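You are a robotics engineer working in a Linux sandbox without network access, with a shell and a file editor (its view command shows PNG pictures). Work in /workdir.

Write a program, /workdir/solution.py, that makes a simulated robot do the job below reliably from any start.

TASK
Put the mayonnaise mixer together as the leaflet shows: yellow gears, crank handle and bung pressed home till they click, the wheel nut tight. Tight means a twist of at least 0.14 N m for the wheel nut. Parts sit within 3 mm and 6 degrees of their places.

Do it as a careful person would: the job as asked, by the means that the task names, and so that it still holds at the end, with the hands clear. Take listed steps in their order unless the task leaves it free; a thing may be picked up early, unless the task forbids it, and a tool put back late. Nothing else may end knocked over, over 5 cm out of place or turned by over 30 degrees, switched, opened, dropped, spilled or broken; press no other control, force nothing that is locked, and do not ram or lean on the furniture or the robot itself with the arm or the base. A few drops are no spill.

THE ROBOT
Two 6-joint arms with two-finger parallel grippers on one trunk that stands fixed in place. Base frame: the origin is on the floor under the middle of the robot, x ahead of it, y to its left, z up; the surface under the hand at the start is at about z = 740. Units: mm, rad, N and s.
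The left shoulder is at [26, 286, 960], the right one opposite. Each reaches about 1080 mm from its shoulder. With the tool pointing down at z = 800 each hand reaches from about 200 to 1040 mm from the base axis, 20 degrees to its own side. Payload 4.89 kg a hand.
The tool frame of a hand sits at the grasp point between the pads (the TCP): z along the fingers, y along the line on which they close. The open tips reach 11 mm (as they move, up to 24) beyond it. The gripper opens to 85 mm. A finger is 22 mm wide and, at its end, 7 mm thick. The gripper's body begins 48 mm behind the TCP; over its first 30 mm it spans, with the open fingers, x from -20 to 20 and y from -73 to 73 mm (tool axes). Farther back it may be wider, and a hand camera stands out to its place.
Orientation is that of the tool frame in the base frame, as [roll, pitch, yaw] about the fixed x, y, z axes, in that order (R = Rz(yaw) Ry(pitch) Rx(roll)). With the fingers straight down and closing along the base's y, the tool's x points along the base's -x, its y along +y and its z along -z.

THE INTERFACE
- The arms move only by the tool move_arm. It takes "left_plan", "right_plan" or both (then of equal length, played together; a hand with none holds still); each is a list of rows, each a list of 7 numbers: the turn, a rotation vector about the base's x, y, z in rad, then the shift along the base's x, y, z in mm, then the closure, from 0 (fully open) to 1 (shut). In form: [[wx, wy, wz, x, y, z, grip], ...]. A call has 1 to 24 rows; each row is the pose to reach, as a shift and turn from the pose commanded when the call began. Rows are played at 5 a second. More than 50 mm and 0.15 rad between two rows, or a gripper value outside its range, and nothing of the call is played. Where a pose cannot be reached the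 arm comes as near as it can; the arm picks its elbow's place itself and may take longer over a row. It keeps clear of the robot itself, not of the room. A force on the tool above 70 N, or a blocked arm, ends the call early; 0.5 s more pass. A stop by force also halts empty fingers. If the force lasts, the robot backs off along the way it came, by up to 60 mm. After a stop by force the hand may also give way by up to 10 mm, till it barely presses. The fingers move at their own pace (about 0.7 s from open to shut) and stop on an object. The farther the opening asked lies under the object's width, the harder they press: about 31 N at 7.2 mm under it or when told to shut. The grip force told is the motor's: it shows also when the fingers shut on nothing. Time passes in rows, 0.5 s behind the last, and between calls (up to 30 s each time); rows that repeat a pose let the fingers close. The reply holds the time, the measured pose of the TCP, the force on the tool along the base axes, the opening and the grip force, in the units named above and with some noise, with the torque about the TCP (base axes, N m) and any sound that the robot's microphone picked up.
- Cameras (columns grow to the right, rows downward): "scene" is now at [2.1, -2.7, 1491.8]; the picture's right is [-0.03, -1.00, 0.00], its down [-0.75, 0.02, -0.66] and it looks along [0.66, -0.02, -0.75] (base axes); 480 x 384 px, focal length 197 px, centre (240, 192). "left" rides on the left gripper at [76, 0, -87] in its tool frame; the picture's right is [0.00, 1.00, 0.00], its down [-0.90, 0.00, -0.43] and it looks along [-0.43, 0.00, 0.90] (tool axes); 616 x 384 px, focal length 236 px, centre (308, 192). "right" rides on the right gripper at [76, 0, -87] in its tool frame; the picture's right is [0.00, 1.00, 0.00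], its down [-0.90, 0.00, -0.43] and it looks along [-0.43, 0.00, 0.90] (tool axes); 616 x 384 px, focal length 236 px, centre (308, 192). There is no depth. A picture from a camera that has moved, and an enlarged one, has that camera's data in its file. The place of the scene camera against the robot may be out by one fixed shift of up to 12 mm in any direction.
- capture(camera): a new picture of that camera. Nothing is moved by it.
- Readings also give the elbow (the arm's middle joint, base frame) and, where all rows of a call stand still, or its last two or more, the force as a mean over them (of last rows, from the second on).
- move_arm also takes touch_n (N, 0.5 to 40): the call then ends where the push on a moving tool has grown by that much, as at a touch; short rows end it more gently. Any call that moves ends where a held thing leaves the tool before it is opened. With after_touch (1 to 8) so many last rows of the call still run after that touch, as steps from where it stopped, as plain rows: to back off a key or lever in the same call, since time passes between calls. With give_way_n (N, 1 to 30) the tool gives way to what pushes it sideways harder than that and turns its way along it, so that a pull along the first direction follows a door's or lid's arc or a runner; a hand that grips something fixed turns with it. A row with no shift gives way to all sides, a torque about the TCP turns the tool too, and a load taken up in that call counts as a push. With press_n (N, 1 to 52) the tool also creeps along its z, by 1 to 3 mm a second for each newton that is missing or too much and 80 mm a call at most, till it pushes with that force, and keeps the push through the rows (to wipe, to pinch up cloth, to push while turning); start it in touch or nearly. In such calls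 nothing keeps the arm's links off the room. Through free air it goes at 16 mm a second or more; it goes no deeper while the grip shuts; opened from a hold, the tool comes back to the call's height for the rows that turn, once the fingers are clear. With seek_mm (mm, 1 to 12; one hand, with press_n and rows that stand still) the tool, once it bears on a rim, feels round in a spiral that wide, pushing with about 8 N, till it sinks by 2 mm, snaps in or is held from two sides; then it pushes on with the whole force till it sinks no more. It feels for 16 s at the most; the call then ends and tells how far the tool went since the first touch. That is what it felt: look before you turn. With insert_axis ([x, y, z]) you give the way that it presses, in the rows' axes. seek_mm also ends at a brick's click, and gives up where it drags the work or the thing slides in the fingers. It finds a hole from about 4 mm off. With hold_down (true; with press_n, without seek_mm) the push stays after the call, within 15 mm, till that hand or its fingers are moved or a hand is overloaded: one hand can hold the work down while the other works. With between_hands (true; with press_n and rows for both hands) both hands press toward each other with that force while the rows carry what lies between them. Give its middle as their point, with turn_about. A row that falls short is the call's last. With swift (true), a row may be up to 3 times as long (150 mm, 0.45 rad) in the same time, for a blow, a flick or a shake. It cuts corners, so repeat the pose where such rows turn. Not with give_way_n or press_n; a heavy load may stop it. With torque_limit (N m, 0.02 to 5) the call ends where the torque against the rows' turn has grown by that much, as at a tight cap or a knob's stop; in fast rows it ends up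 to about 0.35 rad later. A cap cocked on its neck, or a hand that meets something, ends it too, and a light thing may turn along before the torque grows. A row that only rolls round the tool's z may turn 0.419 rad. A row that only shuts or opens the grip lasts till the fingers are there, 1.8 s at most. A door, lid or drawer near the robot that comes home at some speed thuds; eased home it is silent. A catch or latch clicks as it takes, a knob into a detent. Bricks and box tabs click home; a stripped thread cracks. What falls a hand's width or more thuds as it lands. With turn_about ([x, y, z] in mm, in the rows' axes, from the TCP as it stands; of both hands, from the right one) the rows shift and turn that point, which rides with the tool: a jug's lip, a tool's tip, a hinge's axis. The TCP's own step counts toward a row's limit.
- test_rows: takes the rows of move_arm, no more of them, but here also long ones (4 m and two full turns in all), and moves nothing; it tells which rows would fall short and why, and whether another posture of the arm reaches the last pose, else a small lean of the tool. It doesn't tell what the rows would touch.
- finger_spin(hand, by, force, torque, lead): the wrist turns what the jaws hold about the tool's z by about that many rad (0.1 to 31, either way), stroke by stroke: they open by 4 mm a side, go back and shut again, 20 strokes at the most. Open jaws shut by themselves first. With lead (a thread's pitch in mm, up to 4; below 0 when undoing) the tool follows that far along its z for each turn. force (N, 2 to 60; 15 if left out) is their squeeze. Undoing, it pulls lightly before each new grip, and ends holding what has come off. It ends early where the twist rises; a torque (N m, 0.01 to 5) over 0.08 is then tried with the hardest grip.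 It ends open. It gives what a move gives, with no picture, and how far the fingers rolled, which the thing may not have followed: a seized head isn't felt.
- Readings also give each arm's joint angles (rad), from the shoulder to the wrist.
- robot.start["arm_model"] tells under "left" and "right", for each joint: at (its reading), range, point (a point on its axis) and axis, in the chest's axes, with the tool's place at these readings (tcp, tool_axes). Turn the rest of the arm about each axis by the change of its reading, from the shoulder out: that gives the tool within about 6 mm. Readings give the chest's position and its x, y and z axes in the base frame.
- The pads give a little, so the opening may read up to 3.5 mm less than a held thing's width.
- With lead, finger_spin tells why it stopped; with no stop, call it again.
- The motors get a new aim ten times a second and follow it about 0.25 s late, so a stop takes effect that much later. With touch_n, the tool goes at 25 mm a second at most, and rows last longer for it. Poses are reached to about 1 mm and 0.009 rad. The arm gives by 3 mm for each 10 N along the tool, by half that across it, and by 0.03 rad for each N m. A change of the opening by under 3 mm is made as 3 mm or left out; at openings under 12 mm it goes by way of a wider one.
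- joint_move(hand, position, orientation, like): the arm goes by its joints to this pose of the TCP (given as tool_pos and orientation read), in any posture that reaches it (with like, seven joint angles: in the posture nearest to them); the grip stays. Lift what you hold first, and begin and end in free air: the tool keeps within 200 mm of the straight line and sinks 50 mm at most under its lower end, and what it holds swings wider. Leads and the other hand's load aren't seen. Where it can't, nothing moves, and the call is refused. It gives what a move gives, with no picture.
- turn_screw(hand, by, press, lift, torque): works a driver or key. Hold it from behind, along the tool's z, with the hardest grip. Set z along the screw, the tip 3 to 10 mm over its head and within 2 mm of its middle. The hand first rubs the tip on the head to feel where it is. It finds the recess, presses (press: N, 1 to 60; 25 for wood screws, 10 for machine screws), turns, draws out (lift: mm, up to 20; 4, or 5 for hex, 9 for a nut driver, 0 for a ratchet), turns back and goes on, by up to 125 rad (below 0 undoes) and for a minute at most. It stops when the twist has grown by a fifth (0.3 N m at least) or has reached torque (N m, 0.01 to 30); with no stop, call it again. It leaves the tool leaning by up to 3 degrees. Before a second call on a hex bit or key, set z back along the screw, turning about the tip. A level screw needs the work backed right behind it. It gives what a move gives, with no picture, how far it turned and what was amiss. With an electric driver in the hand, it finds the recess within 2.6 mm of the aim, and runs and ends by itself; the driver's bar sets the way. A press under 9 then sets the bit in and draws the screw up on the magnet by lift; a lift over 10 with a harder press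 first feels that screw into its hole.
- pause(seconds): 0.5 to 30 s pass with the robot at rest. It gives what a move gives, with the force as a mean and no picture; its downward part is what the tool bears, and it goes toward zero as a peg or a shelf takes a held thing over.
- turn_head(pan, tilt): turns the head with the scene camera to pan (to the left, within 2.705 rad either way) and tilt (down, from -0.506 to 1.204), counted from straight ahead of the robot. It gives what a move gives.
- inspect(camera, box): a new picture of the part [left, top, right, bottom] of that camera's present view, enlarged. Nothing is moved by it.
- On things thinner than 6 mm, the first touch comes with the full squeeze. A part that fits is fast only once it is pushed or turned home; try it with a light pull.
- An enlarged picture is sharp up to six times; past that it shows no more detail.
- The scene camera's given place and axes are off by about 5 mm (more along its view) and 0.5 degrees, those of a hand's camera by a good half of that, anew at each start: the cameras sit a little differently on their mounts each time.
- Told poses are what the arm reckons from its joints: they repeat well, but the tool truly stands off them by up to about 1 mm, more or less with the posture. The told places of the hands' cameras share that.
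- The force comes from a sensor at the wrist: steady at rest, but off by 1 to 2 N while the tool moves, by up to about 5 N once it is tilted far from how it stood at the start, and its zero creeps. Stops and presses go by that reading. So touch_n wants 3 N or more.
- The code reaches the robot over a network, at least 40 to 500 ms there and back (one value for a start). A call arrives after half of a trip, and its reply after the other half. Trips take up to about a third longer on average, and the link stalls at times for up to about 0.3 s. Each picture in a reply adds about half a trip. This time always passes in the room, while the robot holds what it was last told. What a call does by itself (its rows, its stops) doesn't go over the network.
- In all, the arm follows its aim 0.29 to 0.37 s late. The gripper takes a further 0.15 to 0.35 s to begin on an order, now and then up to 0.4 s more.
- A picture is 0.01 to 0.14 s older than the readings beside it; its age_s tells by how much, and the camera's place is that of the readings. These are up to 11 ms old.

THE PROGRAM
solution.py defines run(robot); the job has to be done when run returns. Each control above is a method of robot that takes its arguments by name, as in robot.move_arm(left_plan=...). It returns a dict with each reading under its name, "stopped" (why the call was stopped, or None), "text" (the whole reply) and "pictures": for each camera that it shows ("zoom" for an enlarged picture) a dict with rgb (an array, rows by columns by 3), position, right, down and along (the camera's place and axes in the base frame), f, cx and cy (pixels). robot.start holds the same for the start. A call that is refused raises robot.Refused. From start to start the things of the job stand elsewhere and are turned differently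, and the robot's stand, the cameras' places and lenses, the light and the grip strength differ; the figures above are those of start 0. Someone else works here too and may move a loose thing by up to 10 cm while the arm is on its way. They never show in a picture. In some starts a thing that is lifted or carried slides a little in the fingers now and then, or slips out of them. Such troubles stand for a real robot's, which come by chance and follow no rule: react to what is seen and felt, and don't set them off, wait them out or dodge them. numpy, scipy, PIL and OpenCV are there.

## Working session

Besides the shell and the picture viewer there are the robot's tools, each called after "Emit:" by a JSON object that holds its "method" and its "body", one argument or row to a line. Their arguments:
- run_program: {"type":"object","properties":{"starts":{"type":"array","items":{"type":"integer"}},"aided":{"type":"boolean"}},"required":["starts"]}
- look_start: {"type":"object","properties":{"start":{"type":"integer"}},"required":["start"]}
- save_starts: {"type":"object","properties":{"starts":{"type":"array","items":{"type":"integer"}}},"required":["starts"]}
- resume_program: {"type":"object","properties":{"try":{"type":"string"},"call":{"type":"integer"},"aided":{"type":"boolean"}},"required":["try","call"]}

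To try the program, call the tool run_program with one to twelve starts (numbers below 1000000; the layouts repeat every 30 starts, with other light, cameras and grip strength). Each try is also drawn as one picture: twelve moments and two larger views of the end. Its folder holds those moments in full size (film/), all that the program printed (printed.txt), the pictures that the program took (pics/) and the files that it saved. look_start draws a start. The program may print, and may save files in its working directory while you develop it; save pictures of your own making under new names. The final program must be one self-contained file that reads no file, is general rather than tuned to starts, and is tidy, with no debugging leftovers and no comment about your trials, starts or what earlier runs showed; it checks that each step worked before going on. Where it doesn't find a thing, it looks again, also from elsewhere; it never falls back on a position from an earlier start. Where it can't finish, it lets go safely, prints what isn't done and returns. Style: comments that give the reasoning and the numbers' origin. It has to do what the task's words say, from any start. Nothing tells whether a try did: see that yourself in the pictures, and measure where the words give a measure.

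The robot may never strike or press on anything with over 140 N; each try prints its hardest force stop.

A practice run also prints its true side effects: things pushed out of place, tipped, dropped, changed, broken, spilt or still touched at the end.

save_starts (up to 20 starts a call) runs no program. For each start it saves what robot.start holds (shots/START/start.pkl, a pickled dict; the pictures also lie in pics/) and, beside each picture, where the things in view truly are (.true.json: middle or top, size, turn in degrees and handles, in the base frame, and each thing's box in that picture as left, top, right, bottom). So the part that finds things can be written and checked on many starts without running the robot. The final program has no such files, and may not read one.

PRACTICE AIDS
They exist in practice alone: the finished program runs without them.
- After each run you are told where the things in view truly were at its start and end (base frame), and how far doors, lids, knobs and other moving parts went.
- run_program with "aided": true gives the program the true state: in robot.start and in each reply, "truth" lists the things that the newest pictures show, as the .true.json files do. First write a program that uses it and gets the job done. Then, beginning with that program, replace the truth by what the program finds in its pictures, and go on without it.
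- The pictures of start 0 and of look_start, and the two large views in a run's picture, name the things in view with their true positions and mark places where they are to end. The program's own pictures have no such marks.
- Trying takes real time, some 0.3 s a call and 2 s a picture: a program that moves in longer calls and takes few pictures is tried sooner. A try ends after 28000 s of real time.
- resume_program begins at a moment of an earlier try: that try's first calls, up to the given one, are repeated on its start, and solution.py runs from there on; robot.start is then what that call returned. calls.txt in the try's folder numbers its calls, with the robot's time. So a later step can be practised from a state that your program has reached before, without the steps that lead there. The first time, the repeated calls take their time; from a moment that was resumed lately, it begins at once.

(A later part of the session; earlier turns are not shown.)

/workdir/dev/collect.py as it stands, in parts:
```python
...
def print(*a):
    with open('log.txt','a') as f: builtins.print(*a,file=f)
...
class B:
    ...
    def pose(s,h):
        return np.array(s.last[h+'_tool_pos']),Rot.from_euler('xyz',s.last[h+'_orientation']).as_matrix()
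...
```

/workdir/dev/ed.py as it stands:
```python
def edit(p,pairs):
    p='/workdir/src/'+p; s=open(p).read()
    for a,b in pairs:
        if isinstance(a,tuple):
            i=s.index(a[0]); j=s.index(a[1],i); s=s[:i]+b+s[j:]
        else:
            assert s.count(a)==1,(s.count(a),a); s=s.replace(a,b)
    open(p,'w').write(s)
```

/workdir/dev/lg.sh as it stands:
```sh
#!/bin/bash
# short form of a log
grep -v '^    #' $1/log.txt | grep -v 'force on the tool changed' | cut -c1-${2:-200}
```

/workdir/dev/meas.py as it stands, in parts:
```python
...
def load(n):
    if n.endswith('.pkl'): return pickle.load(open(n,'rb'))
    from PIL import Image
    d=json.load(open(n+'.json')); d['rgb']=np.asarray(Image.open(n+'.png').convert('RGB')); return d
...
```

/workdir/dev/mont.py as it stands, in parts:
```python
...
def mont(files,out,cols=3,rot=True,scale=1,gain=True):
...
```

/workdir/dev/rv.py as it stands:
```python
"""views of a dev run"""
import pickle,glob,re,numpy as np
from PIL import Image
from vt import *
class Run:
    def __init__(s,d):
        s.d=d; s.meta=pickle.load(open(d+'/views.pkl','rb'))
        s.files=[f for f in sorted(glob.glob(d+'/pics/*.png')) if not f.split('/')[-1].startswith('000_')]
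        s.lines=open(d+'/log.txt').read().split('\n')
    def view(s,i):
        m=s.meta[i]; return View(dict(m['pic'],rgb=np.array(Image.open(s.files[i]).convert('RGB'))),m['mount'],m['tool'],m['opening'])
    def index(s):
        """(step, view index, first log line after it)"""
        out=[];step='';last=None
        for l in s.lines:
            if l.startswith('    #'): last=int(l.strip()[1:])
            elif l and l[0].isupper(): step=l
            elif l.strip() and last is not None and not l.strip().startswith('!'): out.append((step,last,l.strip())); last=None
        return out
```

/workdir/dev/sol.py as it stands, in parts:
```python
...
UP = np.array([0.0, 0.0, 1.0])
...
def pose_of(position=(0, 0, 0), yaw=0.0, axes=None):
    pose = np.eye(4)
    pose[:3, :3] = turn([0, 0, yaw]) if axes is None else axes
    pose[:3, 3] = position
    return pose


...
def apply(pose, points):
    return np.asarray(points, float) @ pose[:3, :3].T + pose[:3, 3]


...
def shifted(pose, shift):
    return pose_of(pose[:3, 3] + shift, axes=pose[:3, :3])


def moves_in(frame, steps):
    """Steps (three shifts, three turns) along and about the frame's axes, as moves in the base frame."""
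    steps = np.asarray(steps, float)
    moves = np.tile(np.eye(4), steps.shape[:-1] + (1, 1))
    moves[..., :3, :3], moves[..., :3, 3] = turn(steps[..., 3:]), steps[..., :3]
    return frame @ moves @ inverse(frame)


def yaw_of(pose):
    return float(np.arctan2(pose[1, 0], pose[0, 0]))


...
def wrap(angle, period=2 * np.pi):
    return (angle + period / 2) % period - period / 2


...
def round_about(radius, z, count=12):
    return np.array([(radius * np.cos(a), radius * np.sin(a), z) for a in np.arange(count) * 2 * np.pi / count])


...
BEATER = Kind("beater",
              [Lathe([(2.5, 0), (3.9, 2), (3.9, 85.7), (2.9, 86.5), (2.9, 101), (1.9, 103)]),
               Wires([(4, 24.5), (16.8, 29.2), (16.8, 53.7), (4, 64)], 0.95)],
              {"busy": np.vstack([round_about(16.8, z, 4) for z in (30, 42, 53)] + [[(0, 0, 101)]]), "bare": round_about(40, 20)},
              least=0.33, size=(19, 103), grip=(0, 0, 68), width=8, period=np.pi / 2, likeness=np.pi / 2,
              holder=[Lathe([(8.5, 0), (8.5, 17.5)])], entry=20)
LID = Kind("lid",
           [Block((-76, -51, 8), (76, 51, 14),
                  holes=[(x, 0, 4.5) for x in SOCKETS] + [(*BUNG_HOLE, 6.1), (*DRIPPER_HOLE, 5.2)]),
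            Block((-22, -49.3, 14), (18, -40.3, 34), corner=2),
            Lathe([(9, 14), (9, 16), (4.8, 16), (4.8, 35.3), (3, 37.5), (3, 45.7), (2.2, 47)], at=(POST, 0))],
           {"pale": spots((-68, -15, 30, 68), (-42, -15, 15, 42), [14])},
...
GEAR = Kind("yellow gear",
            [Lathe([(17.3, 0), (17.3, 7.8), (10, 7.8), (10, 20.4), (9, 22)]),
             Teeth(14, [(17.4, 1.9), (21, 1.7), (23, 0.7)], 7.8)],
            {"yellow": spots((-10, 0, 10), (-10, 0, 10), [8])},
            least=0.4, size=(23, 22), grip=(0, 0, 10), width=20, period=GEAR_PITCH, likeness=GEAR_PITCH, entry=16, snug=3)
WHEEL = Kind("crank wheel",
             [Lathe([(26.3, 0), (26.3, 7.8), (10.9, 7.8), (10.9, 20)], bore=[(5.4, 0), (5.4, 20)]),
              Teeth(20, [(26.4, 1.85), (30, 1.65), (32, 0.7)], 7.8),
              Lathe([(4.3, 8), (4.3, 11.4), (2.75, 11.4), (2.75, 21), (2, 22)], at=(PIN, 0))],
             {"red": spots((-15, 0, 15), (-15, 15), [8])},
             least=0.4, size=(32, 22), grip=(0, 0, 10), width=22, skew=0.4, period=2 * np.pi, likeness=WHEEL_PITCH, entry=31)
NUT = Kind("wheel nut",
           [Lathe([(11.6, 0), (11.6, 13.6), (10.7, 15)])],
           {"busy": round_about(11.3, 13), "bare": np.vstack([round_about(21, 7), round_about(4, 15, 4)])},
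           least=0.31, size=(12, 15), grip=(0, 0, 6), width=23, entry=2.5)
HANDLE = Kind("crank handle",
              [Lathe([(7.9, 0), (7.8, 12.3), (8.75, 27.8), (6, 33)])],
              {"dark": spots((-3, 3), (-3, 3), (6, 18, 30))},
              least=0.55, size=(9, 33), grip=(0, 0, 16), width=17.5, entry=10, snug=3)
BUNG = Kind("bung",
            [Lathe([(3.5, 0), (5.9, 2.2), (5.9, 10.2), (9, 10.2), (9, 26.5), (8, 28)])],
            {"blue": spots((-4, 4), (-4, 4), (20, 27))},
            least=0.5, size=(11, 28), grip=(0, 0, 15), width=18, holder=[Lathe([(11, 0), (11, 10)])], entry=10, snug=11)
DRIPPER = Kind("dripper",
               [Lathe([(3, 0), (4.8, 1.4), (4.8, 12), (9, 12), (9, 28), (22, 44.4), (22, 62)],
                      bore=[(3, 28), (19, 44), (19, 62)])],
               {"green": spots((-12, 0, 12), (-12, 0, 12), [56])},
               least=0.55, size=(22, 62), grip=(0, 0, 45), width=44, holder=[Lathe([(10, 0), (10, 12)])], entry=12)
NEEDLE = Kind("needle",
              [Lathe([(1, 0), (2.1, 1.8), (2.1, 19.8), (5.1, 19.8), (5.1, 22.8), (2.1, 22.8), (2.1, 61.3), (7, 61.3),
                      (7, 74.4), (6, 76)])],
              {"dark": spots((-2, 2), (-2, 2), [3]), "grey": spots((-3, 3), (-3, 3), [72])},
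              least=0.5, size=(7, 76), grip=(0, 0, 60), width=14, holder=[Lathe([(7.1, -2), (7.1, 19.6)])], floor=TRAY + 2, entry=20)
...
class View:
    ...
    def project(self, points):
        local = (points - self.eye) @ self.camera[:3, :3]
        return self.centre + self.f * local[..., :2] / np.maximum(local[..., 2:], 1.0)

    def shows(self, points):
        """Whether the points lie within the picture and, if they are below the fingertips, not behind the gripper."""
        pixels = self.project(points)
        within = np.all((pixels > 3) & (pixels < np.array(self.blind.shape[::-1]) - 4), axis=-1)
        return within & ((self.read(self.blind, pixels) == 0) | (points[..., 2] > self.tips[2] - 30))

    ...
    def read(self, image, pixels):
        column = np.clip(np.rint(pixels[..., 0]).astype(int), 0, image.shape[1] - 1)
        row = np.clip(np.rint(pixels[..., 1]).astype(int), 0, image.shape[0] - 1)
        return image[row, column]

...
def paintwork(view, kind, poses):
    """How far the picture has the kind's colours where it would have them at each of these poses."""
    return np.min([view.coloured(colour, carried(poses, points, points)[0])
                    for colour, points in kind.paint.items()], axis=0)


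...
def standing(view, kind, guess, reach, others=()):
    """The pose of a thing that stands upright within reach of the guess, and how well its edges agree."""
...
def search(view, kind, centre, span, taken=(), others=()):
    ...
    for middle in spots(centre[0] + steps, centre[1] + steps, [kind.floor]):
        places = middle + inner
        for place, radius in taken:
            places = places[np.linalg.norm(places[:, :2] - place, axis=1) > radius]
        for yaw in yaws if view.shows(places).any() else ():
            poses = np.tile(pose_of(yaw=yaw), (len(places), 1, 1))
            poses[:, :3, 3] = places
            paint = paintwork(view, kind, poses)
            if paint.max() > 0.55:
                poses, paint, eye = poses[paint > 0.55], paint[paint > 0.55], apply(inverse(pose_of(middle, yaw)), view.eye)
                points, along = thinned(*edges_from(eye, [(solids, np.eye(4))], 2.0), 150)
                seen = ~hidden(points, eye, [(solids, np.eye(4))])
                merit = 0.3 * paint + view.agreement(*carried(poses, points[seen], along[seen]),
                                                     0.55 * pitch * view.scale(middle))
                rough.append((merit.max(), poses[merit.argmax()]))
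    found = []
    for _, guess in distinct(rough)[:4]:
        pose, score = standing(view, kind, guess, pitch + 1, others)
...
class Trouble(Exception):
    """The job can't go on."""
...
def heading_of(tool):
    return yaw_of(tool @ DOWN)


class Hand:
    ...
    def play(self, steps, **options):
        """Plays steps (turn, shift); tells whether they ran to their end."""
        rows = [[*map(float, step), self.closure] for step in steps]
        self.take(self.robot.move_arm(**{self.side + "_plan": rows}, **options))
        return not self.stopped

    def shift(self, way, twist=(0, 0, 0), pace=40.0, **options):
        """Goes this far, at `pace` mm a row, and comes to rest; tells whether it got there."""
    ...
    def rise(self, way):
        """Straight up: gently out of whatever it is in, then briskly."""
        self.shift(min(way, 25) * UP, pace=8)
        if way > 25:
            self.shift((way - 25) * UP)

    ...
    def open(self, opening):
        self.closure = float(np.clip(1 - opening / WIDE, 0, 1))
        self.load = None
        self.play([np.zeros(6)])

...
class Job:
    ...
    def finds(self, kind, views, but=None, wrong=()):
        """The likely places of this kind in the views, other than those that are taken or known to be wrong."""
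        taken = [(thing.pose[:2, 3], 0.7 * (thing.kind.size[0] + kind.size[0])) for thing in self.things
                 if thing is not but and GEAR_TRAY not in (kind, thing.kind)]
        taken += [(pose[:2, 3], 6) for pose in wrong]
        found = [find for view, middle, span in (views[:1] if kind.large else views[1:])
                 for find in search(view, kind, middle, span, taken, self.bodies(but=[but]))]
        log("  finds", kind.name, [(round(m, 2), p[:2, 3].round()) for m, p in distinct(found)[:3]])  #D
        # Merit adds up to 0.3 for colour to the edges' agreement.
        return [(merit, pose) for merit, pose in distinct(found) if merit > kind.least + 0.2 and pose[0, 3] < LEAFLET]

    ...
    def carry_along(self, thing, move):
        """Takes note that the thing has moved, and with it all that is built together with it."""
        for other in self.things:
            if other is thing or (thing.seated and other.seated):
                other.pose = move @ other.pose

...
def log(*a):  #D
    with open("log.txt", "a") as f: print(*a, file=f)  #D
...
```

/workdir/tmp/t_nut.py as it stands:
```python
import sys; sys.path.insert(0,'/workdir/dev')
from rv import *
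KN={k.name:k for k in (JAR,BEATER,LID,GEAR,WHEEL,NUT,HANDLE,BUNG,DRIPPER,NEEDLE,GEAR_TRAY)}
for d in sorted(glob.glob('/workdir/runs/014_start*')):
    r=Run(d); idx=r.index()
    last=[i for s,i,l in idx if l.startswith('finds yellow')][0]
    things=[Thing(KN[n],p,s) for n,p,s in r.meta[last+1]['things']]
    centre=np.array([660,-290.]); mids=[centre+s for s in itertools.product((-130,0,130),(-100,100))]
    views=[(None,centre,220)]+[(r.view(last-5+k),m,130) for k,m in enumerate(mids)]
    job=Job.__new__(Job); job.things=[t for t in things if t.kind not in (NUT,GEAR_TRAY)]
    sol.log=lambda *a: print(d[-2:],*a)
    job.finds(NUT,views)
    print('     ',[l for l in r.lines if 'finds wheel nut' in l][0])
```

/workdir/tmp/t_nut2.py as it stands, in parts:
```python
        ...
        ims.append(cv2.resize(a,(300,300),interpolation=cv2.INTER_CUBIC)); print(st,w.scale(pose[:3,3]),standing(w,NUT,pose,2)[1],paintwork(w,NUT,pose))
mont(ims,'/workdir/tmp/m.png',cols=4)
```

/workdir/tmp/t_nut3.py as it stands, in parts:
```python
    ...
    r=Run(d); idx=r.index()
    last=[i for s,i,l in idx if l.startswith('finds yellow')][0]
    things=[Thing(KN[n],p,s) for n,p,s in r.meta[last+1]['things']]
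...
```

```bash
cd /workdir && python - <<'E'
import sys; sys.path.insert(0,'dev')
from ed import edit
edit('f_job.py',[("merit > kind.least + 0.2 and","merit > kind.least + 0.12 and")])
edit('c_parts.py',[("round_about(21, 7), round_about(4, 15, 4)","round_about(23, 7), round_about(4, 15, 4)")])
E
python - <<'E'
p='/workdir/src/d_vision.py'; s=open(p).read()
s=s.replace("paint.max() > 0.55","paint.max() > 0.5").replace("poses[paint > 0.55], paint[paint > 0.55]","poses[paint > 0.5], paint[paint > 0.5]")
open(p,'w').write(s)
E
cat > dev/build.py <<'E'
import glob,sys
s=''.join(open(f).read() for f in sorted(glob.glob('/workdir/src/*.py')))
open('/workdir/dev/sol.py','w').write(s)
if sys.argv[0].endswith('build.py'):
    if 'final' in sys.argv: s=''.join(l for l in s.splitlines(True) if not l.rstrip().endswith('#D'))
    if 'inject' in sys.argv: s+=open('/workdir/dev/inject.py').read()
    compile(s,'solution.py','exec'); open('/workdir/solution.py','w').write(s)
E
python dev/build.py; time python tmp/t_nut.py 2>&1 | grep -v '^    ' | cut -c1-200
```

```text
11   finds wheel nut [(0.54, array([ 718., -409.])), (0.49, array([ 720., -474.])), (0.48, array([ 823., -387.]))]
12   finds wheel nut [(0.59, array([ 686., -310.])), (0.44, array([ 862., -121.])), (0.44, array([ 539., -381.]))]
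30   finds wheel nut [(0.58, array([ 648., -360.])), (0.42, array([ 517., -453.])), (0.37, array([ 763., -371.]))]
31   finds wheel nut [(0.61, array([ 695., -363.])), (0.39, array([ 809., -384.])), (0.33, array([ 808., -317.]))]
32   finds wheel nut [(0.74, array([ 636., -303.])), (0.42, array([ 777., -283.])), (0.37, array([ 890., -231.]))]
33   finds wheel nut [(0.59, array([ 642., -352.])), (0.38, array([ 498., -423.])), (0.34, array([ 788., -341.]))]
34   finds wheel nut [(0.58, array([ 641., -376.])), (0.4, array([ 498., -449.])), (0.35, array([ 786., -370.]))]
35   finds wheel nut [(0.6, array([ 706., -371.])), (0.45, array([ 556., -437.])), (0.36, array([730., -70.]))]
36   finds wheel nut [(0.65, array([ 649., -304.])), (0.49, array([ 579., -361.])), (0.39, array([ 677., -259.]))]
37   finds wheel nut [(0.57, array([ 599., -297.])), (0.47, array([ 737., -287.])), (0.45, array([ 867., -184.]))]
38   finds wheel nut [(0.65, array([ 592., -201.])), (0.4, array([ 715., -138.])), (0.4, array([ 727., -169.]))]
39   finds wheel nut [(0.63, array([ 618., -311.])), (0.37, array([ 762., -398.])), (0.36, array([ 760., -302.]))]
real	0m19.183s
user	0m19.209s
sys	0m0.149s
```

```bash
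cd /workdir && cat > dev/inject.py <<'E'


# ---------------------------------------------------------------- fault injection (practice only)
YAWS = {0:97,1:30,2:-26,3:121,4:1,5:-117,6:56,7:155,8:-42,9:72,10:-118,11:-157,12:-172,13:35,14:24}
PLAN = {10: "noclick", 11: "mixer", 12: "withdraw", 13: "nutjam", 14: "slip", 0: "notinplace", 1: "torque", 2: "drop", 3: "aim", 6: "aimy"}
FAULT = {"name": None, "done": set()}
def once(key):
    if key in FAULT["done"]: return False
    FAULT["done"].add(key); log("  INJECT", key); return True
def fault(name): return FAULT["name"] == name
def wrapm(cls, name):
    def deco(f):
        orig = getattr(cls, name)
        setattr(cls, name, lambda *a, **k: f(orig, *a, **k))
    return deco

@wrapm(Job, "find_jar")
def _(orig, job, hand):
    orig(job, hand)
    yaw = np.degrees(yaw_of(job.jar.pose))
    layout = min(YAWS, key=lambda k: abs(wrap(YAWS[k] - yaw, 360)))
    if layout in (5, 10): layout = 10 if JAR10(job.jar.pose) else 5
    FAULT["name"] = PLAN.get(layout); log("LAYOUT", layout, FAULT["name"]); print("layout", layout, FAULT["name"])

@wrapm(Hand, "press")
def _(orig, hand, force):
    if fault("noclick") and hand.load and hand.load.kind.snug and force > 20:
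        thing = hand.load
        if ("weak", id(thing)) not in FAULT["done"] or FAULT.get("weak") == id(thing):
            FAULT["done"].add(("weak", id(thing))); FAULT["weak"] = id(thing); log("  INJECT weak press"); force = 9
    orig(hand, force)

@wrapm(Job, "line_up")
def _(orig, job, hand, seat):
    if FAULT.get("weak"): FAULT["weak"] = None
    place = orig(job, hand, seat)
    if fault("aim") and once(("aim", id(hand.load))):
        place = shifted(place, hand.pose[:3, 0] * 2.6)
    if fault("aimy") and once(("aim", id(hand.load))):
        place = shifted(place, hand.pose[:3, 1] * 3.5)
    return place

@wrapm(Job, "sight_seat")
def _(orig, job, hand, seat):
    if fault("mixer") and job.steps[0] in ("second beater", "lid", "crank wheel", "dripper") and once(("mixer", job.steps[0])):
        frame = (job.lid or job.jar).pose
        job.carry_along(job.jar, moves_in(frame, [55 if job.lid else -50, -45, 0, 0, 0, 0.25]))
    if fault("withdraw") and hand.load.kind is WHEEL:
        orig(job, hand, seat)
        raise Trouble("injected")
    if fault("drop") and hand.load.kind in (GEAR, NUT) and once(("drop", hand.load.kind.name)):
        thing = hand.load; hand.rise(50); hand.closure = 0.3; hand.play([np.zeros(6)] * 3); hand.closure = 1.0; hand.play([np.zeros(6)] * 5)
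    if fault("slip") and hand.load.kind in (BEATER, LID, WHEEL, HANDLE, BUNG, DRIPPER) and once(("slip", hand.load.kind.name)):
        hand.shift(-22 * UP); hand.closure = 0.3; hand.play([np.zeros(6)] * 3); hand.rise(70); hand.closure = 1.0; hand.play([np.zeros(6)] * 5)
    orig(job, hand, seat)

@wrapm(Hand, "spin")
def _(orig, hand, angle, torque):
    rolled = orig(hand, angle, torque)
    if fault("nutjam") and once("nutjam"):
        hand.stopped = "the twist at the wrist rose (injected)"
    return rolled

@wrapm(Job, "in_place")
def _(orig, job, hand, thing):
    ok = orig(job, hand, thing)
    if fault("notinplace") and thing.kind in (BEATER, LID, WHEEL, DRIPPER, NEEDLE) and once(("nip", thing.kind.name)):
        return False
    return ok

@wrapm(Job, "tighten")
def _(orig, job, hand, nut):
    ok = orig(job, hand, nut)
    if fault("torque") and ok:
        hand.open(0)
        hand.play([np.zeros(6)] * 4)
        log("  T0", hand.reply["right_wrist_torque"], heading_of(hand.pose), hand.opening)
        base = hand.reply["right_wrist_torque"][2]; axis = hand.pose[:3, 2].copy()
        for k in range(25):
            step = np.concatenate([axis * 0.006, np.zeros(3)])
            hand.play([step] * 4)
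            log("  T", k, hand.reply["right_wrist_torque"], round(heading_of(hand.pose), 4))
            if abs(hand.reply["right_wrist_torque"][2] - base) > 0.26: break
    return ok
E
python - <<'E'
import json,glob
for s in (5,10):
    for f in glob.glob(f'/workdir/shots/{s}/pics/*scene*.true.json')+glob.glob(f'/workdir/shots/{s}/*scene*.true.json'):
        t=json.load(open(f)); t=t if isinstance(t,list) else t.get('things',t)
        print(s,[x for x in t if 'jar' in x['name']][0])
E
```

```text
5 {'name': 'mixer jar', 'centre': [719.0, 1.0, 786.0], 'size': [160.0, 110.0, 93.0], 'yaw': -117.0, 'tilt': 0, 'foot_top_z': [740.0, 833.0], 'box': [195, 168, 234, 204]}
10 {'name': 'mixer jar', 'centre': [615.0, -2.0, 786.0], 'size': [160.0, 110.0, 93.0], 'yaw': -118.0, 'tilt': 0, 'foot_top_z': [740.0, 833.0], 'box': [239, 170, 283, 212]}
```

```bash
cd /workdir && sed -i 's/JAR10(job.jar.pose)/job.jar.pose[0, 3] < 660/' dev/inject.py && python dev/build.py inject
```

```text
(no output)
```

Emit:
{"method": "run_program", "body": {
  "starts": [40,41,42,43,44,60,61,62,63,64,65,66]
}}

```text
start 40: the program ran to its end; ended at 824 s after 415 calls; force stops 0; side effects: none; picture: runs/015_start40/film.png
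truly, at the start (base frame, mm): mixer jar middle [615.0, -2.0, 786.0], turned -118.0 degrees; mixer beater middle [488.0, 434.0, 795.0], turned -84.0 degrees; mixer beater middle [498.0, 334.0, 795.0], turned -84.0 degrees; mixer lid middle [653.0, 390.0, 768.0], turned -84.0 degrees; crank wheel middle [605.0, -184.0, 755.0], turned -90.0 degrees; oil dripper middle [715.0, -173.0, 775.0], turned -89.0 degrees; dripper needle middle [716.0, -243.0, 784.0], turned -90.0 degrees; small gear middle [500.0, -185.0, 755.0], turned -90.0 degrees; small gear middle [501.0, -285.0, 755.0], turned -90.0 degrees; wheel nut middle [606.0, -264.0, 751.0], turned -90.0 degrees; crank handle middle [607.0, -324.0, 760.0], turned -90.0 degrees; lid bung middle [717.0, -313.0, 758.0], turned -90.0 degrees; whisk tray middle [593.0, 384.0, 751.0], turned -84.0 degrees; gear tray middle [611.0, -244.0, 753.0], turned -90.0 degrees; mixer leaflet middle [899.0, 74.0, 873.0], turned -89.0 degrees
truly, at the end (base frame, mm): mixer jar middle [616.0, -1.0, 786.0], turned -118.0 degrees; mixer beater middle [632.0, 29.0, 807.0], turned -120.0 degrees; mixer beater middle [612.0, -8.0, 807.0], turned -29.0 degrees; mixer lid middle [616.0, -1.0, 850.0], turned -118.0 degrees; crank wheel middle [588.0, -53.0, 853.0], turned -117.0 degrees; oil dripper middle [666.0, 34.0, 859.0], turned -63.0 degrees; dripper needle middle [666.0, 34.0, 874.0], turned -88.0 degrees; small gear middle [612.0, -8.0, 854.0], turned -28.0 degrees; small gear middle [632.0, 29.0, 854.0], turned -93.0 degrees; wheel nut middle [588.0, -53.0, 871.0], turned -87.0 degrees; crank handle middle [577.0, -73.0, 870.0], turned -63.0 degrees; lid bung middle [617.0, 61.0, 844.0], turned -122.0 degrees; whisk tray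 middle [593.0, 384.0, 751.0], turned -84.0 degrees; gear tray middle [611.0, -244.0, 753.0], turned -90.0 degrees
layout 10 noclick

start 41: the program ran to its end; ended at 1006 s after 405 calls; force stops 0; side effects: none; picture: runs/015_start41/film.png
truly, at the start (base frame, mm): mixer jar middle [695.0, 38.0, 786.0], turned -157.0 degrees; mixer beater middle [594.0, 399.0, 795.0], turned -94.0 degrees; mixer beater middle [588.0, 299.0, 795.0], turned -94.0 degrees; mixer lid middle [750.0, 329.0, 768.0], turned -94.0 degrees; crank wheel middle [721.0, -329.0, 755.0], turned -92.0 degrees; oil dripper middle [832.0, -323.0, 775.0], turned -92.0 degrees; dripper needle middle [829.0, -393.0, 784.0], turned -92.0 degrees; small gear middle [616.0, -325.0, 755.0], turned -92.0 degrees; small gear middle [613.0, -425.0, 755.0], turned -92.0 degrees; wheel nut middle [719.0, -409.0, 751.0], turned -92.0 degrees; crank handle middle [717.0, -469.0, 760.0], turned -92.0 degrees; lid bung middle [827.0, -463.0, 758.0], turned -92.0 degrees; whisk tray middle [690.0, 333.0, 751.0], turned -94.0 degrees; gear tray middle [724.0, -389.0, 753.0], turned -92.0 degrees
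truly, at the end (base frame, mm): mixer jar middle [695.0, 38.0, 786.0], turned -157.0 degrees; mixer beater middle [726.0, 51.0, 807.0], turned -68.0 degrees; mixer beater middle [688.0, 35.0, 807.0], turned -67.0 degrees; mixer lid middle [695.0, 38.0, 850.0], turned -157.0 degrees; crank wheel middle [641.0, 14.0, 853.0], turned -157.0 degrees; oil dripper middle [756.0, 34.0, 859.0], turned -115.0 degrees; dripper needle middle [756.0, 34.0, 874.0], turned -94.0 degrees; small gear middle [688.0, 35.0, 854.0], turned -67.0 degrees; small gear middle [726.0, 51.0, 854.0], turned -105.0 degrees; wheel nut middle [641.0, 14.0, 871.0], turned -87.0 degrees; crank handle middle [620.0, 5.0, 870.0], turned -115.0 degrees; lid bung middle [735.0, 85.0, 844.0], turned -44.0 degrees; whisk tray middle [690.0, 333.0, 751.0], turned -94.0 degrees; gear tray middle [724.0, -389.0, 753.0], turned -92.0 degrees
layout 11 mixer

start 42: the program ran to its end; ended at 391 s after 217 calls; force stops 0; side effects: none; picture: runs/015_start42/film.png
truly, at the start (base frame, mm): mixer jar middle [694.0, 20.0, 786.0], turned -172.0 degrees; mixer beater middle [561.0, 349.0, 795.0], turned -92.0 degrees; mixer beater middle [557.0, 249.0, 795.0], turned -92.0 degrees; mixer lid middle [719.0, 283.0, 768.0], turned -92.0 degrees; crank wheel middle [689.0, -230.0, 755.0], turned -92.0 degrees; oil dripper middle [799.0, -224.0, 775.0], turned -92.0 degrees; dripper needle middle [797.0, -294.0, 784.0], turned -92.0 degrees; small gear middle [584.0, -227.0, 755.0], turned -92.0 degrees; small gear middle [581.0, -327.0, 755.0], turned -92.0 degrees; wheel nut middle [686.0, -310.0, 751.0], turned -92.0 degrees; crank handle middle [684.0, -370.0, 760.0], turned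 -92.0 degrees; lid bung middle [795.0, -364.0, 758.0], turned -92.0 degrees; gear tray middle [692.0, -290.0, 753.0], turned -92.0 degrees; whisk tray middle [659.0, 285.0, 751.0], turned -92.0 degrees
truly, at the end (base frame, mm): mixer jar middle [695.0, 20.0, 786.0], turned -172.0 degrees; mixer beater middle [728.0, 24.0, 807.0], turned -82.0 degrees; mixer beater middle [687.0, 19.0, 807.0], turned -81.0 degrees; mixer lid middle [694.0, 20.0, 850.0], turned -172.0 degrees; crank wheel middle [689.0, -230.0, 755.0], turned -95.0 degrees; oil dripper middle [799.0, -224.0, 775.0], turned -92.0 degrees; dripper needle middle [797.0, -294.0, 784.0], turned -92.0 degrees; small gear middle [687.0, 19.0, 854.0], turned -82.0 degrees; small gear middle [728.0, 24.0, 854.0], turned -95.0 degrees; wheel nut middle [686.0, -310.0, 751.0], turned -92.0 degrees; crank handle middle [684.0, -370.0, 760.0], turned -92.0 degrees; lid bung middle [795.0, -364.0, 758.0], turned -92.0 degrees; whisk tray middle [659.0, 285.0, 751.0], turned -92.0 degrees; gear tray middle [692.0, -290.0, 753.0], turned -92.0 degrees
layout 12 withdraw
Stopped: injected. Not done: crank wheel, wheel nut, crank handle, bung, dripper, needle.

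start 43: the program ran to its end; ended at 972 s after 410 calls; force stops 0; side effects: none; picture: runs/015_start43/film.png
truly, at the start (base frame, mm): mixer jar middle [753.0, -32.0, 786.0], turned 35.0 degrees; mixer beater middle [610.0, 368.0, 795.0], turned -101.0 degrees; mixer beater middle [591.0, 270.0, 795.0], turned -101.0 degrees; mixer lid middle [756.0, 279.0, 768.0], turned -101.0 degrees; crank wheel middle [707.0, -304.0, 755.0], turned -93.0 degrees; oil dripper middle [818.0, -300.0, 775.0], turned -93.0 degrees; dripper needle middle [814.0, -370.0, 784.0], turned -93.0 degrees; small gear middle [602.0, -298.0, 755.0], turned -93.0 degrees; small gear middle [597.0, -398.0, 755.0], turned -93.0 degrees; wheel nut middle [703.0, -384.0, 751.0], turned -93.0 degrees; crank handle middle [700.0, -444.0, 760.0], turned -93.0 degrees; lid bung middle [810.0, -440.0, 758.0], turned -93.0 degrees; gear tray middle [709.0, -364.0, 753.0], turned -93.0 degrees; whisk tray middle [697.0, 290.0, 751.0], turned -101.0 degrees
truly, at the end (base frame, mm): mixer jar middle [753.0, -32.0, 786.0], turned 35.0 degrees; mixer beater middle [760.0, -27.0, 807.0], turned -57.0 degrees; mixer beater middle [725.0, -51.0, 807.0], turned -146.0 degrees; mixer lid middle [753.0, -32.0, 850.0], turned 35.0 degrees; crank wheel middle [801.0, 1.0, 853.0], turned 34.0 degrees; oil dripper middle [691.0, -40.0, 859.0], turned -114.0 degrees; dripper needle middle [691.0, -40.0, 874.0], turned -94.0 degrees; small gear middle [725.0, -51.0, 854.0], turned -95.0 degrees; small gear middle [760.0, -27.0, 854.0], turned -56.0 degrees; wheel nut middle [801.0, 1.0, 871.0], turned -45.0 degrees; crank handle middle [820.0, 14.0, 870.0], turned -105.0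 degrees; lid bung middle [723.0, -87.0, 844.0], turned -39.0 degrees; gear tray middle [709.0, -364.0, 753.0], turned -93.0 degrees; whisk tray middle [697.0, 290.0, 751.0], turned -101.0 degrees
layout 13 nutjam

start 44: the program ran to its end; ended at 989 s after 463 calls; force stops 0; side effects: none; picture: runs/015_start44/film.png
truly, at the start (base frame, mm): mixer jar middle [637.0, 47.0, 786.0], turned 24.0 degrees; mixer beater middle [549.0, 458.0, 795.0], turned -104.0 degrees; mixer beater middle [524.0, 361.0, 795.0], turned -104.0 degrees; mixer lid middle [688.0, 360.0, 768.0], turned -104.0 degrees; crank wheel middle [591.0, -205.0, 755.0], turned -83.0 degrees; oil dripper middle [699.0, -181.0, 775.0], turned -83.0 degrees; dripper needle middle [708.0, -251.0, 784.0], turned -83.0 degrees; small gear middle [487.0, -218.0, 755.0], turned -83.0 degrees; small gear middle [499.0, -317.0, 755.0], turned -83.0 degrees; wheel nut middle [601.0, -284.0, 751.0], turned -83.0 degrees; crank handle middle [608.0, -344.0, 760.0], turned -83.0 degrees; lid bung middle [716.0, -320.0, 758.0], turned -83.0 degrees; gear tray middle [603.0, -264.0, 753.0], turned -83.0 degrees; whisk tray middle [630.0, 375.0, 751.0], turned -104.0 degrees
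truly, at the end (base frame, mm): mixer jar middle [637.0, 47.0, 786.0], turned 24.0 degrees; mixer beater middle [606.0, 33.0, 807.0], turned -66.0 degrees; mixer beater middle [645.0, 50.0, 807.0], turned -65.0 degrees; mixer lid middle [637.0, 46.0, 850.0], turned 24.0 degrees; crank wheel middle [691.0, 71.0, 853.0], turned 25.0 degrees; oil dripper middle [575.0, 49.0, 859.0], turned -64.0 degrees; dripper needle middle [575.0, 49.0, 874.0], turned -83.0 degrees; small gear middle [645.0, 50.0, 854.0], turned -67.0 degrees; small gear middle [606.0, 33.0, 854.0], turned -77.0 degrees; wheel nut middle [691.0, 70.0, 871.0], turned -80.0 degrees; crank handle middle [711.0, 80.0, 870.0], turned -25.0 degrees; lid bung middle [598.0, -2.0, 844.0], turned 23.0 degrees; whisk tray middle [630.0, 375.0, 751.0], turned -104.0 degrees; gear tray middle [604.0, -264.0, 753.0], turned -83.0 degrees
layout 14 slip

start 60: the program ran to its end; ended at 973 s after 549 calls; force stops 0; side effects: none; picture: runs/015_start60/film.png
truly, at the start (base frame, mm): mixer jar middle [685.0, -4.0, 786.0], turned 97.0 degrees; mixer beater middle [554.0, 364.0, 795.0], turned -85.0 degrees; mixer beater middle [563.0, 264.0, 795.0], turned -85.0 degrees; mixer lid middle [719.0, 318.0, 768.0], turned -85.0 degrees; crank wheel middle [636.0, -280.0, 755.0], turned -82.0 degrees; oil dripper middle [743.0, -255.0, 775.0], turned -82.0 degrees; dripper needle middle [753.0, -324.0, 784.0], turned -82.0 degrees; small gear middle [532.0, -295.0, 755.0], turned -82.0 degrees; small gear middle [546.0, -394.0, 755.0], turned -82.0 degrees; wheel nut middle [647.0, -360.0, 751.0], turned -82.0 degrees; crank handle middle [655.0, -419.0, 760.0], turned -82.0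 degrees; lid bung middle [763.0, -394.0, 758.0], turned -82.0 degrees; whisk tray middle [659.0, 313.0, 751.0], turned -85.0 degrees; gear tray middle [649.0, -339.0, 753.0], turned -82.0 degrees; mixer leaflet middle [937.0, -47.0, 873.0], turned -90.0 degrees
truly, at the end (base frame, mm): mixer jar middle [685.0, -4.0, 786.0], turned 98.0 degrees; mixer beater middle [690.0, -38.0, 807.0], turned -81.0 degrees; mixer beater middle [684.0, 4.0, 807.0], turned -83.0 degrees; mixer lid middle [685.0, -4.0, 850.0], turned 98.0 degrees; crank wheel middle [677.0, 55.0, 853.0], turned 99.0 degrees; oil dripper middle [664.0, -62.0, 859.0], turned -64.0 degrees; dripper needle middle [664.0, -62.0, 874.0], turned -89.0 degrees; small gear middle [690.0, -38.0, 854.0], turned -81.0 degrees; small gear middle [684.0, 4.0, 854.0], turned -147.0 degrees; wheel nut middle [678.0, 55.0, 871.0], turned -78.0 degrees; crank handle middle [674.0, 78.0, 870.0], turned -119.0 degrees; lid bung middle [720.0, -54.0, 844.0], turned -84.0 degrees; gear tray middle [649.0, -339.0, 753.0], turned -82.0 degrees; whisk tray middle [659.0, 313.0, 751.0], turned -85.0 degrees
layout 0 notinplace

start 61: the program ran to its end; ended at 265 s after 166 calls; force stops 0; side effects: none; picture: runs/015_start61/film.png
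truly, at the start (base frame, mm): mixer jar middle [722.0, -90.0, 786.0], turned 30.0 degrees; mixer beater middle [658.0, 387.0, 795.0], turned -99.0 degrees; mixer beater middle [642.0, 288.0, 795.0], turned -99.0 degrees; mixer lid middle [806.0, 303.0, 768.0], turned -99.0 degrees; crank wheel middle [690.0, -283.0, 755.0], turned -86.0 degrees; oil dripper middle [799.0, -265.0, 775.0], turned -86.0 degrees; dripper needle middle [804.0, -335.0, 784.0], turned -86.0 degrees; small gear middle [585.0, -290.0, 755.0], turned -86.0 degrees; small gear middle [592.0, -390.0, 755.0], turned -86.0 degrees; wheel nut middle [695.0, -363.0, 751.0], turned -86.0 degrees; crank handle middle [699.0, -423.0, 760.0], turned -86.0 degrees; lid bung middle [809.0, -405.0, 758.0], turned -86.0 degrees; whisk tray middle [747.0, 312.0, 751.0], turned -99.0 degrees; gear tray middle [699.0, -342.0, 753.0], turned -86.0 degrees
truly, at the end (base frame, mm): mixer jar middle [722.0, -90.0, 786.0], turned 30.0 degrees; mixer beater middle [693.0, -107.0, 807.0], turned -61.0 degrees; mixer beater middle [729.0, -86.0, 807.0], turned -61.0 degrees; mixer lid middle [722.0, -91.0, 850.0], turned 30.0 degrees; crank wheel middle [690.0, -283.0, 755.0], turned -86.0 degrees; oil dripper middle [799.0, -265.0, 775.0], turned -86.0 degrees; dripper needle middle [804.0, -335.0, 784.0], turned -86.0 degrees; small gear middle [585.0, -290.0, 755.0], turned -86.0 degrees; small gear middle [592.0, -390.0, 755.0], turned -86.0 degrees; wheel nut middle [695.0, -363.0, 751.0], turned -86.0 degrees; crank handle middle [699.0, -423.0, 760.0], turned -86.0 degrees; lid bung middle [809.0, -405.0, 758.0], turned -86.0 degrees; gear tray middle [699.0, -342.0, 753.0], turned -86.0 degrees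; whisk tray middle [747.0, 312.0, 751.0], turned -99.0 degrees
layout 1 torque
Stopped: the crank wheel is nowhere to be seen standing. Not done: first gear, second gear, crank wheel, wheel nut, crank handle, bung, dripper, needle.

start 62: the program ran to its end; ended at 782 s after 389 calls; force stops 0; side effects: none; picture: runs/015_start62/film.png
truly, at the start (base frame, mm): mixer jar middle [721.0, -15.0, 786.0], turned -26.0 degrees; mixer beater middle [554.0, 378.0, 795.0], turned -91.0 degrees; mixer beater middle [552.0, 278.0, 795.0], turned -91.0 degrees; mixer lid middle [713.0, 314.0, 768.0], turned -91.0 degrees; crank wheel middle [636.0, -224.0, 755.0], turned -90.0 degrees; oil dripper middle [746.0, -213.0, 775.0], turned -90.0 degrees; dripper needle middle [746.0, -283.0, 784.0], turned -90.0 degrees; small gear middle [531.0, -224.0, 755.0], turned -90.0 degrees; small gear middle [531.0, -324.0, 755.0], turned -90.0 degrees; wheel nut middle [636.0, -304.0, 751.0], turned -90.0 degrees; crank handle middle [637.0, -364.0, 760.0], turned -90.0 degrees; lid bung middle [747.0, -353.0, 758.0], turned -90.0 degrees; gear tray middle [641.0, -284.0, 753.0], turned -90.0 degrees; whisk tray middle [653.0, 315.0, 751.0], turned -91.0 degrees
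truly, at the end (base frame, mm): mixer jar middle [721.0, -14.0, 786.0], turned -26.0 degrees; mixer beater middle [728.0, -18.0, 807.0], turned -115.0 degrees; mixer beater middle [690.0, 1.0, 807.0], turned -116.0 degrees; mixer lid middle [721.0, -15.0, 850.0], turned -26.0 degrees; crank wheel middle [774.0, -40.0, 853.0], turned -26.0 degrees; oil dripper middle [683.0, 35.0, 859.0], turned -115.0 degrees; dripper needle middle [683.0, 35.0, 874.0], turned -91.0 degrees; small gear middle [690.0, 1.0, 854.0], turned -76.0 degrees; small gear middle [728.0, -18.0, 854.0], turned -116.0 degrees; wheel nut middle [774.0, -40.0, 871.0], turned -89.0 degrees; crank handle middle [795.0, -50.0, 870.0], turned -180.0 degrees; lid bung middle [659.0, -16.0, 844.0], turned -95.0 degrees; whisk tray middle [653.0, 315.0, 751.0], turned -91.0 degrees; gear tray middle [641.0, -284.0, 753.0], turned -90.0 degrees
layout 2 drop

start 63: the program ran to its end; ended at 1006 s after 457 calls; force stops 0; side effects: none; picture: runs/015_start63/film.png
truly, at the start (base frame, mm): mixer jar middle [633.0, -15.0, 786.0], turned 121.0 degrees; mixer beater middle [602.0, 386.0, 795.0], turned -91.0 degrees; mixer beater middle [600.0, 286.0, 795.0], turned -91.0 degrees; mixer lid middle [761.0, 323.0, 768.0], turned -91.0 degrees; crank wheel middle [646.0, -274.0, 755.0], turned -92.0 degrees; oil dripper middle [757.0, -267.0, 775.0], turned -92.0 degrees; dripper needle middle [754.0, -337.0, 784.0], turned -92.0 degrees; small gear middle [541.0, -270.0, 755.0], turned -92.0 degrees; small gear middle [538.0, -370.0, 755.0], turned -92.0 degrees; wheel nut middle [644.0, -353.0, 751.0], turned -92.0 degrees; crank handle middle [642.0, -413.0, 760.0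], turned -92.0 degrees; lid bung middle [752.0, -407.0, 758.0], turned -92.0 degrees; gear tray middle [650.0, -334.0, 753.0], turned -92.0 degrees; whisk tray middle [701.0, 324.0, 751.0], turned -91.0 degrees
truly, at the end (base frame, mm): mixer jar middle [633.0, -14.0, 786.0], turned 121.0 degrees; mixer beater middle [628.0, -7.0, 807.0], turned -54.0 degrees; mixer beater middle [650.0, -43.0, 807.0], turned -60.0 degrees; mixer lid middle [632.0, -14.0, 850.0], turned 121.0 degrees; crank wheel middle [602.0, 37.0, 853.0], turned 117.0 degrees; oil dripper middle [636.0, -75.0, 859.0], turned -118.0 degrees; dripper needle middle [635.0, -76.0, 874.0], turned -95.0 degrees; small gear middle [650.0, -43.0, 854.0], turned -84.0 degrees; small gear middle [628.0, -8.0, 854.0], turned -148.0 degrees; wheel nut middle [602.0, 37.0, 871.0], turned -81.0 degrees; crank handle middle [591.0, 57.0, 870.0], turned 165.0 degrees; lid bung middle [685.0, -47.0, 844.0], turned -126.0 degrees; gear tray middle [649.0, -333.0, 753.0], turned -92.0 degrees; whisk tray middle [701.0, 324.0, 751.0], turned -91.0 degrees
layout 3 aim

start 64: the program ran to its end; ended at 741 s after 354 calls; force stops 0; side effects: none; picture: runs/015_start64/film.png
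truly, at the start (base frame, mm): mixer jar middle [628.0, 29.0, 786.0], turned 1.0 degrees; mixer beater middle [527.0, 310.0, 795.0], turned -77.0 degrees; mixer beater middle [550.0, 213.0, 795.0], turned -77.0 degrees; mixer lid middle [697.0, 289.0, 768.0], turned -77.0 degrees; crank wheel middle [641.0, -295.0, 755.0], turned -91.0 degrees; oil dripper middle [751.0, -287.0, 775.0], turned -91.0 degrees; dripper needle middle [750.0, -357.0, 784.0], turned -91.0 degrees; small gear middle [536.0, -294.0, 755.0], turned -91.0 degrees; small gear middle [535.0, -394.0, 755.0], turned -91.0 degrees; wheel nut middle [640.0, -375.0, 751.0], turned -91.0 degrees; crank handle middle [639.0, -435.0, 760.0], turned -91.0 degrees; lid bung middle [749.0, -427.0, 758.0], turned -91.0 degrees; gear tray middle [645.0, -355.0, 753.0], turned -91.0 degrees; whisk tray middle [638.0, 275.0, 751.0], turned -77.0 degrees
truly, at the end (base frame, mm): mixer jar middle [628.0, 29.0, 786.0], turned 1.0 degrees; mixer beater middle [594.0, 28.0, 807.0], turned -89.0 degrees; mixer beater middle [636.0, 29.0, 807.0], turned -88.0 degrees; mixer lid middle [628.0, 29.0, 850.0], turned 1.0 degrees; crank wheel middle [687.0, 30.0, 853.0], turned 1.0 degrees; oil dripper middle [573.0, 56.0, 859.0], turned -114.0 degrees; dripper needle middle [573.0, 56.0, 874.0], turned -89.0 degrees; small gear middle [594.0, 28.0, 854.0], turned -102.0 degrees; small gear middle [636.0, 29.0, 854.0], turned -88.0 degrees; wheel nut middle [687.0, 30.0, 871.0], turned -89.0 degrees; crank handle middle [710.0, 31.0, 870.0], turned -134.0 degrees; lid bung middle [574.0, -1.0, 844.0], turned -64.0 degrees; gear tray middle [645.0, -355.0, 753.0], turned -91.0 degrees; whisk tray middle [638.0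, 275.0, 751.0], turned -77.0 degrees
layout 4 None

start 65: the program ran to its end; ended at 945 s after 397 calls; force stops 0; side effects: none; picture: runs/015_start65/film.png
truly, at the start (base frame, mm): mixer jar middle [719.0, 1.0, 786.0], turned -117.0 degrees; mixer beater middle [615.0, 358.0, 795.0], turned -90.0 degrees; mixer beater middle [615.0, 258.0, 795.0], turned -90.0 degrees; mixer lid middle [775.0, 299.0, 768.0], turned -90.0 degrees; crank wheel middle [710.0, -290.0, 755.0], turned -93.0 degrees; oil dripper middle [820.0, -287.0, 775.0], turned -93.0 degrees; dripper needle middle [816.0, -357.0, 784.0], turned -93.0 degrees; small gear middle [605.0, -284.0, 755.0], turned -93.0 degrees; small gear middle [599.0, -384.0, 755.0], turned -93.0 degrees; wheel nut middle [705.0, -370.0, 751.0], turned -93.0 degrees; crank handle middle [702.0, -430.0, 760.0], turned -93.0 degrees; lid bung middle [812.0, -426.0, 758.0], turned -93.0 degrees; gear tray middle [711.0, -351.0, 753.0], turned -93.0 degrees; whisk tray middle [715.0, 299.0, 751.0], turned -90.0 degrees
truly, at the end (base frame, mm): mixer jar middle [719.0, 1.0, 786.0], turned -117.0 degrees; mixer beater middle [734.0, 32.0, 807.0], turned -117.0 degrees; mixer beater middle [715.0, -6.0, 807.0], turned -29.0 degrees; mixer lid middle [719.0, 2.0, 850.0], turned -117.0 degrees; crank wheel middle [693.0, -51.0, 853.0], turned -118.0 degrees; oil dripper middle [768.0, 38.0, 859.0], turned -100.0 degrees; dripper needle middle [768.0, 39.0, 874.0], turned -115.0 degrees; small gear middle [734.0, 32.0, 854.0], turned -91.0 degrees; small gear middle [715.0, -6.0, 854.0], turned -53.0 degrees; wheel nut middle [692.0, -51.0, 871.0], turned -101.0 degrees; crank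 handle middle [682.0, -71.0, 870.0], turned -70.0 degrees; lid bung middle [719.0, 63.0, 844.0], turned 174.0 degrees; gear tray middle [711.0, -351.0, 753.0], turned -93.0 degrees; whisk tray middle [715.0, 299.0, 751.0], turned -90.0 degrees
layout 5 None

start 66: the program ran to its end; ended at 1054 s after 544 calls; force stops 0; side effects: none; picture: runs/015_start66/film.png
truly, at the start (base frame, mm): mixer jar middle [689.0, 69.0, 786.0], turned 56.0 degrees; mixer beater middle [555.0, 405.0, 795.0], turned -92.0 degrees; mixer beater middle [552.0, 305.0, 795.0], turned -92.0 degrees; mixer lid middle [713.0, 340.0, 768.0], turned -92.0 degrees; crank wheel middle [649.0, -223.0, 755.0], turned -90.0 degrees; oil dripper middle [759.0, -212.0, 775.0], turned -90.0 degrees; dripper needle middle [760.0, -282.0, 784.0], turned -90.0 degrees; small gear middle [544.0, -224.0, 755.0], turned -90.0 degrees; small gear middle [545.0, -324.0, 755.0], turned -90.0 degrees; wheel nut middle [650.0, -303.0, 751.0], turned -90.0 degrees; crank handle middle [650.0, -363.0, 760.0], turned -90.0 degrees; lid bung middle [760.0, -352.0, 758.0], turned -90.0 degrees; whisk tray middle [653.0, 342.0, 751.0], turned -92.0 degrees; gear tray middle [655.0, -283.0, 753.0], turned -90.0 degrees
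truly, at the end (base frame, mm): mixer jar middle [689.0, 69.0, 786.0], turned 56.0 degrees; mixer beater middle [694.0, 76.0, 807.0], turned -33.0 degrees; mixer beater middle [670.0, 41.0, 807.0], turned -123.0 degrees; mixer lid middle [690.0, 69.0, 850.0], turned 56.0 degrees; crank wheel middle [722.0, 118.0, 853.0], turned 56.0 degrees; oil dripper middle [636.0, 39.0, 859.0], turned -63.0 degrees; dripper needle middle [636.0, 40.0, 874.0], turned -88.0 degrees; small gear middle [694.0, 76.0, 854.0], turned -35.0 degrees; small gear middle [670.0, 41.0, 854.0], turned -71.0 degrees; wheel nut middle [723.0, 118.0, 871.0], turned -88.0 degrees; crank handle middle [735.0, 137.0, 870.0], turned 12.0 degrees; lid bung middle [682.0, 8.0, 844.0], turned 171.0 degrees; whisk tray middle [653.0, 342.0, 751.0], turned -92.0 degrees; gear tray middle [655.0, -283.0, 753.0], turned -90.0 degrees
layout 6 aimy
```

```bash
cd /workdir && dev/lg.sh runs/015_start61 160 | tail -16; python - <<'E'
import sys; sys.path.insert(0,'/workdir/dev')
from rv import *
r=Run('/workdir/runs/015_start61'); idx=r.index()
last=[i for s,i,l in idx if l.startswith('finds yellow')][0]
mont([r.files[i] for i in range(last-6,last+1)][:6],'/workdir/tmp/m.png',cols=3,gain=False,scale=0.7)
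p=pose_of([690,-283,744],np.radians(-86))
for i in range(last-5,last+1):
    v=r.view(i)
    if v.shows(p[:3,3][None])[0]:
        px=v.project(apply(p,WHEEL.paint['red'])); print(i,v.read(v.smooth,px),paintwork(v,WHEEL,p),standing(v,WHEEL,p,3)[1])
        c=np.log(v.read(v.smooth,px)+4); print(c[:,0]-c[:,1],c[:,2]-c[:,1])
E
```

```text
  refine beater 0.59 [-0.05  0.02] 0.0
  grip 0.93 0.91 [-0.53 -0.32  0.34  0.45 -0.03  0.08] [-0.59 -0.24  0.49  0.32 -0.    0.02] 
  mixer 0.07 [ 0.39 -0.54] -0.53
  aim [0, 0] miss [-0.21 -0.02] tilt 0.25 heading 0.53
  touch lid -0.2 [1.1, 0.0, 1.2]
  mixer 0.59 [ 0.34 -0.68] -0.16
  result lid 0.91 [-0.4   0.28  0.02] tilt 0.1 yaw 0.5 t 198.1
  refine lid 0.92 [-0.36  0.29] 0.4
calib right [-0.1  -0.56 -1.79] [-2.71  6.1   2.59] [-0.2  -0.01] 0.22
  finds yellow gear [(1.0, array([ 586., -290.])), (0.99, array([ 593., -390.]))]
  finds yellow gear [(0.99, array([ 593., -390.]))]
  finds crank wheel [(0.43, array([ 686., -286.])), (0.33, array([ 694., -298.]))]
  finds crank wheel [(0.44, array([ 688., -276.]))]
  finds crank wheel [(0.42, array([ 685., -286.])), (0.2, array([ 666., -291.]))]
  finds crank wheel [(0.5, array([ 689., -283.]))]
  finds crank wheel [(0.46, array([ 686., -281.]))]
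41 [[128.86  38.41  29.11]
 [112.4   33.28  24.69]
 [119.44  36.83  27.86]
 [131.19  42.26  32.03]
 [125.01  38.92  29.69]
 [101.89  32.29  25.18]] 1.0 0.6585753420910089
[1.14 1.14 1.11 1.07 1.1  1.07] [-0.25 -0.26 -0.25 -0.25 -0.24 -0.22]
42 [[110.36  32.02  23.  ]
 [ 96.54  27.85  19.76]
 [101.02  29.38  21.13]
 [110.1   32.57  23.51]
 [108.29  31.77  23.81]
 [ 86.    26.38  18.84]] 1.0 0.6213378313761075
[1.16 1.15 1.15 1.14 1.14 1.09] [-0.29 -0.29 -0.28 -0.28 -0.25 -0.29]
```

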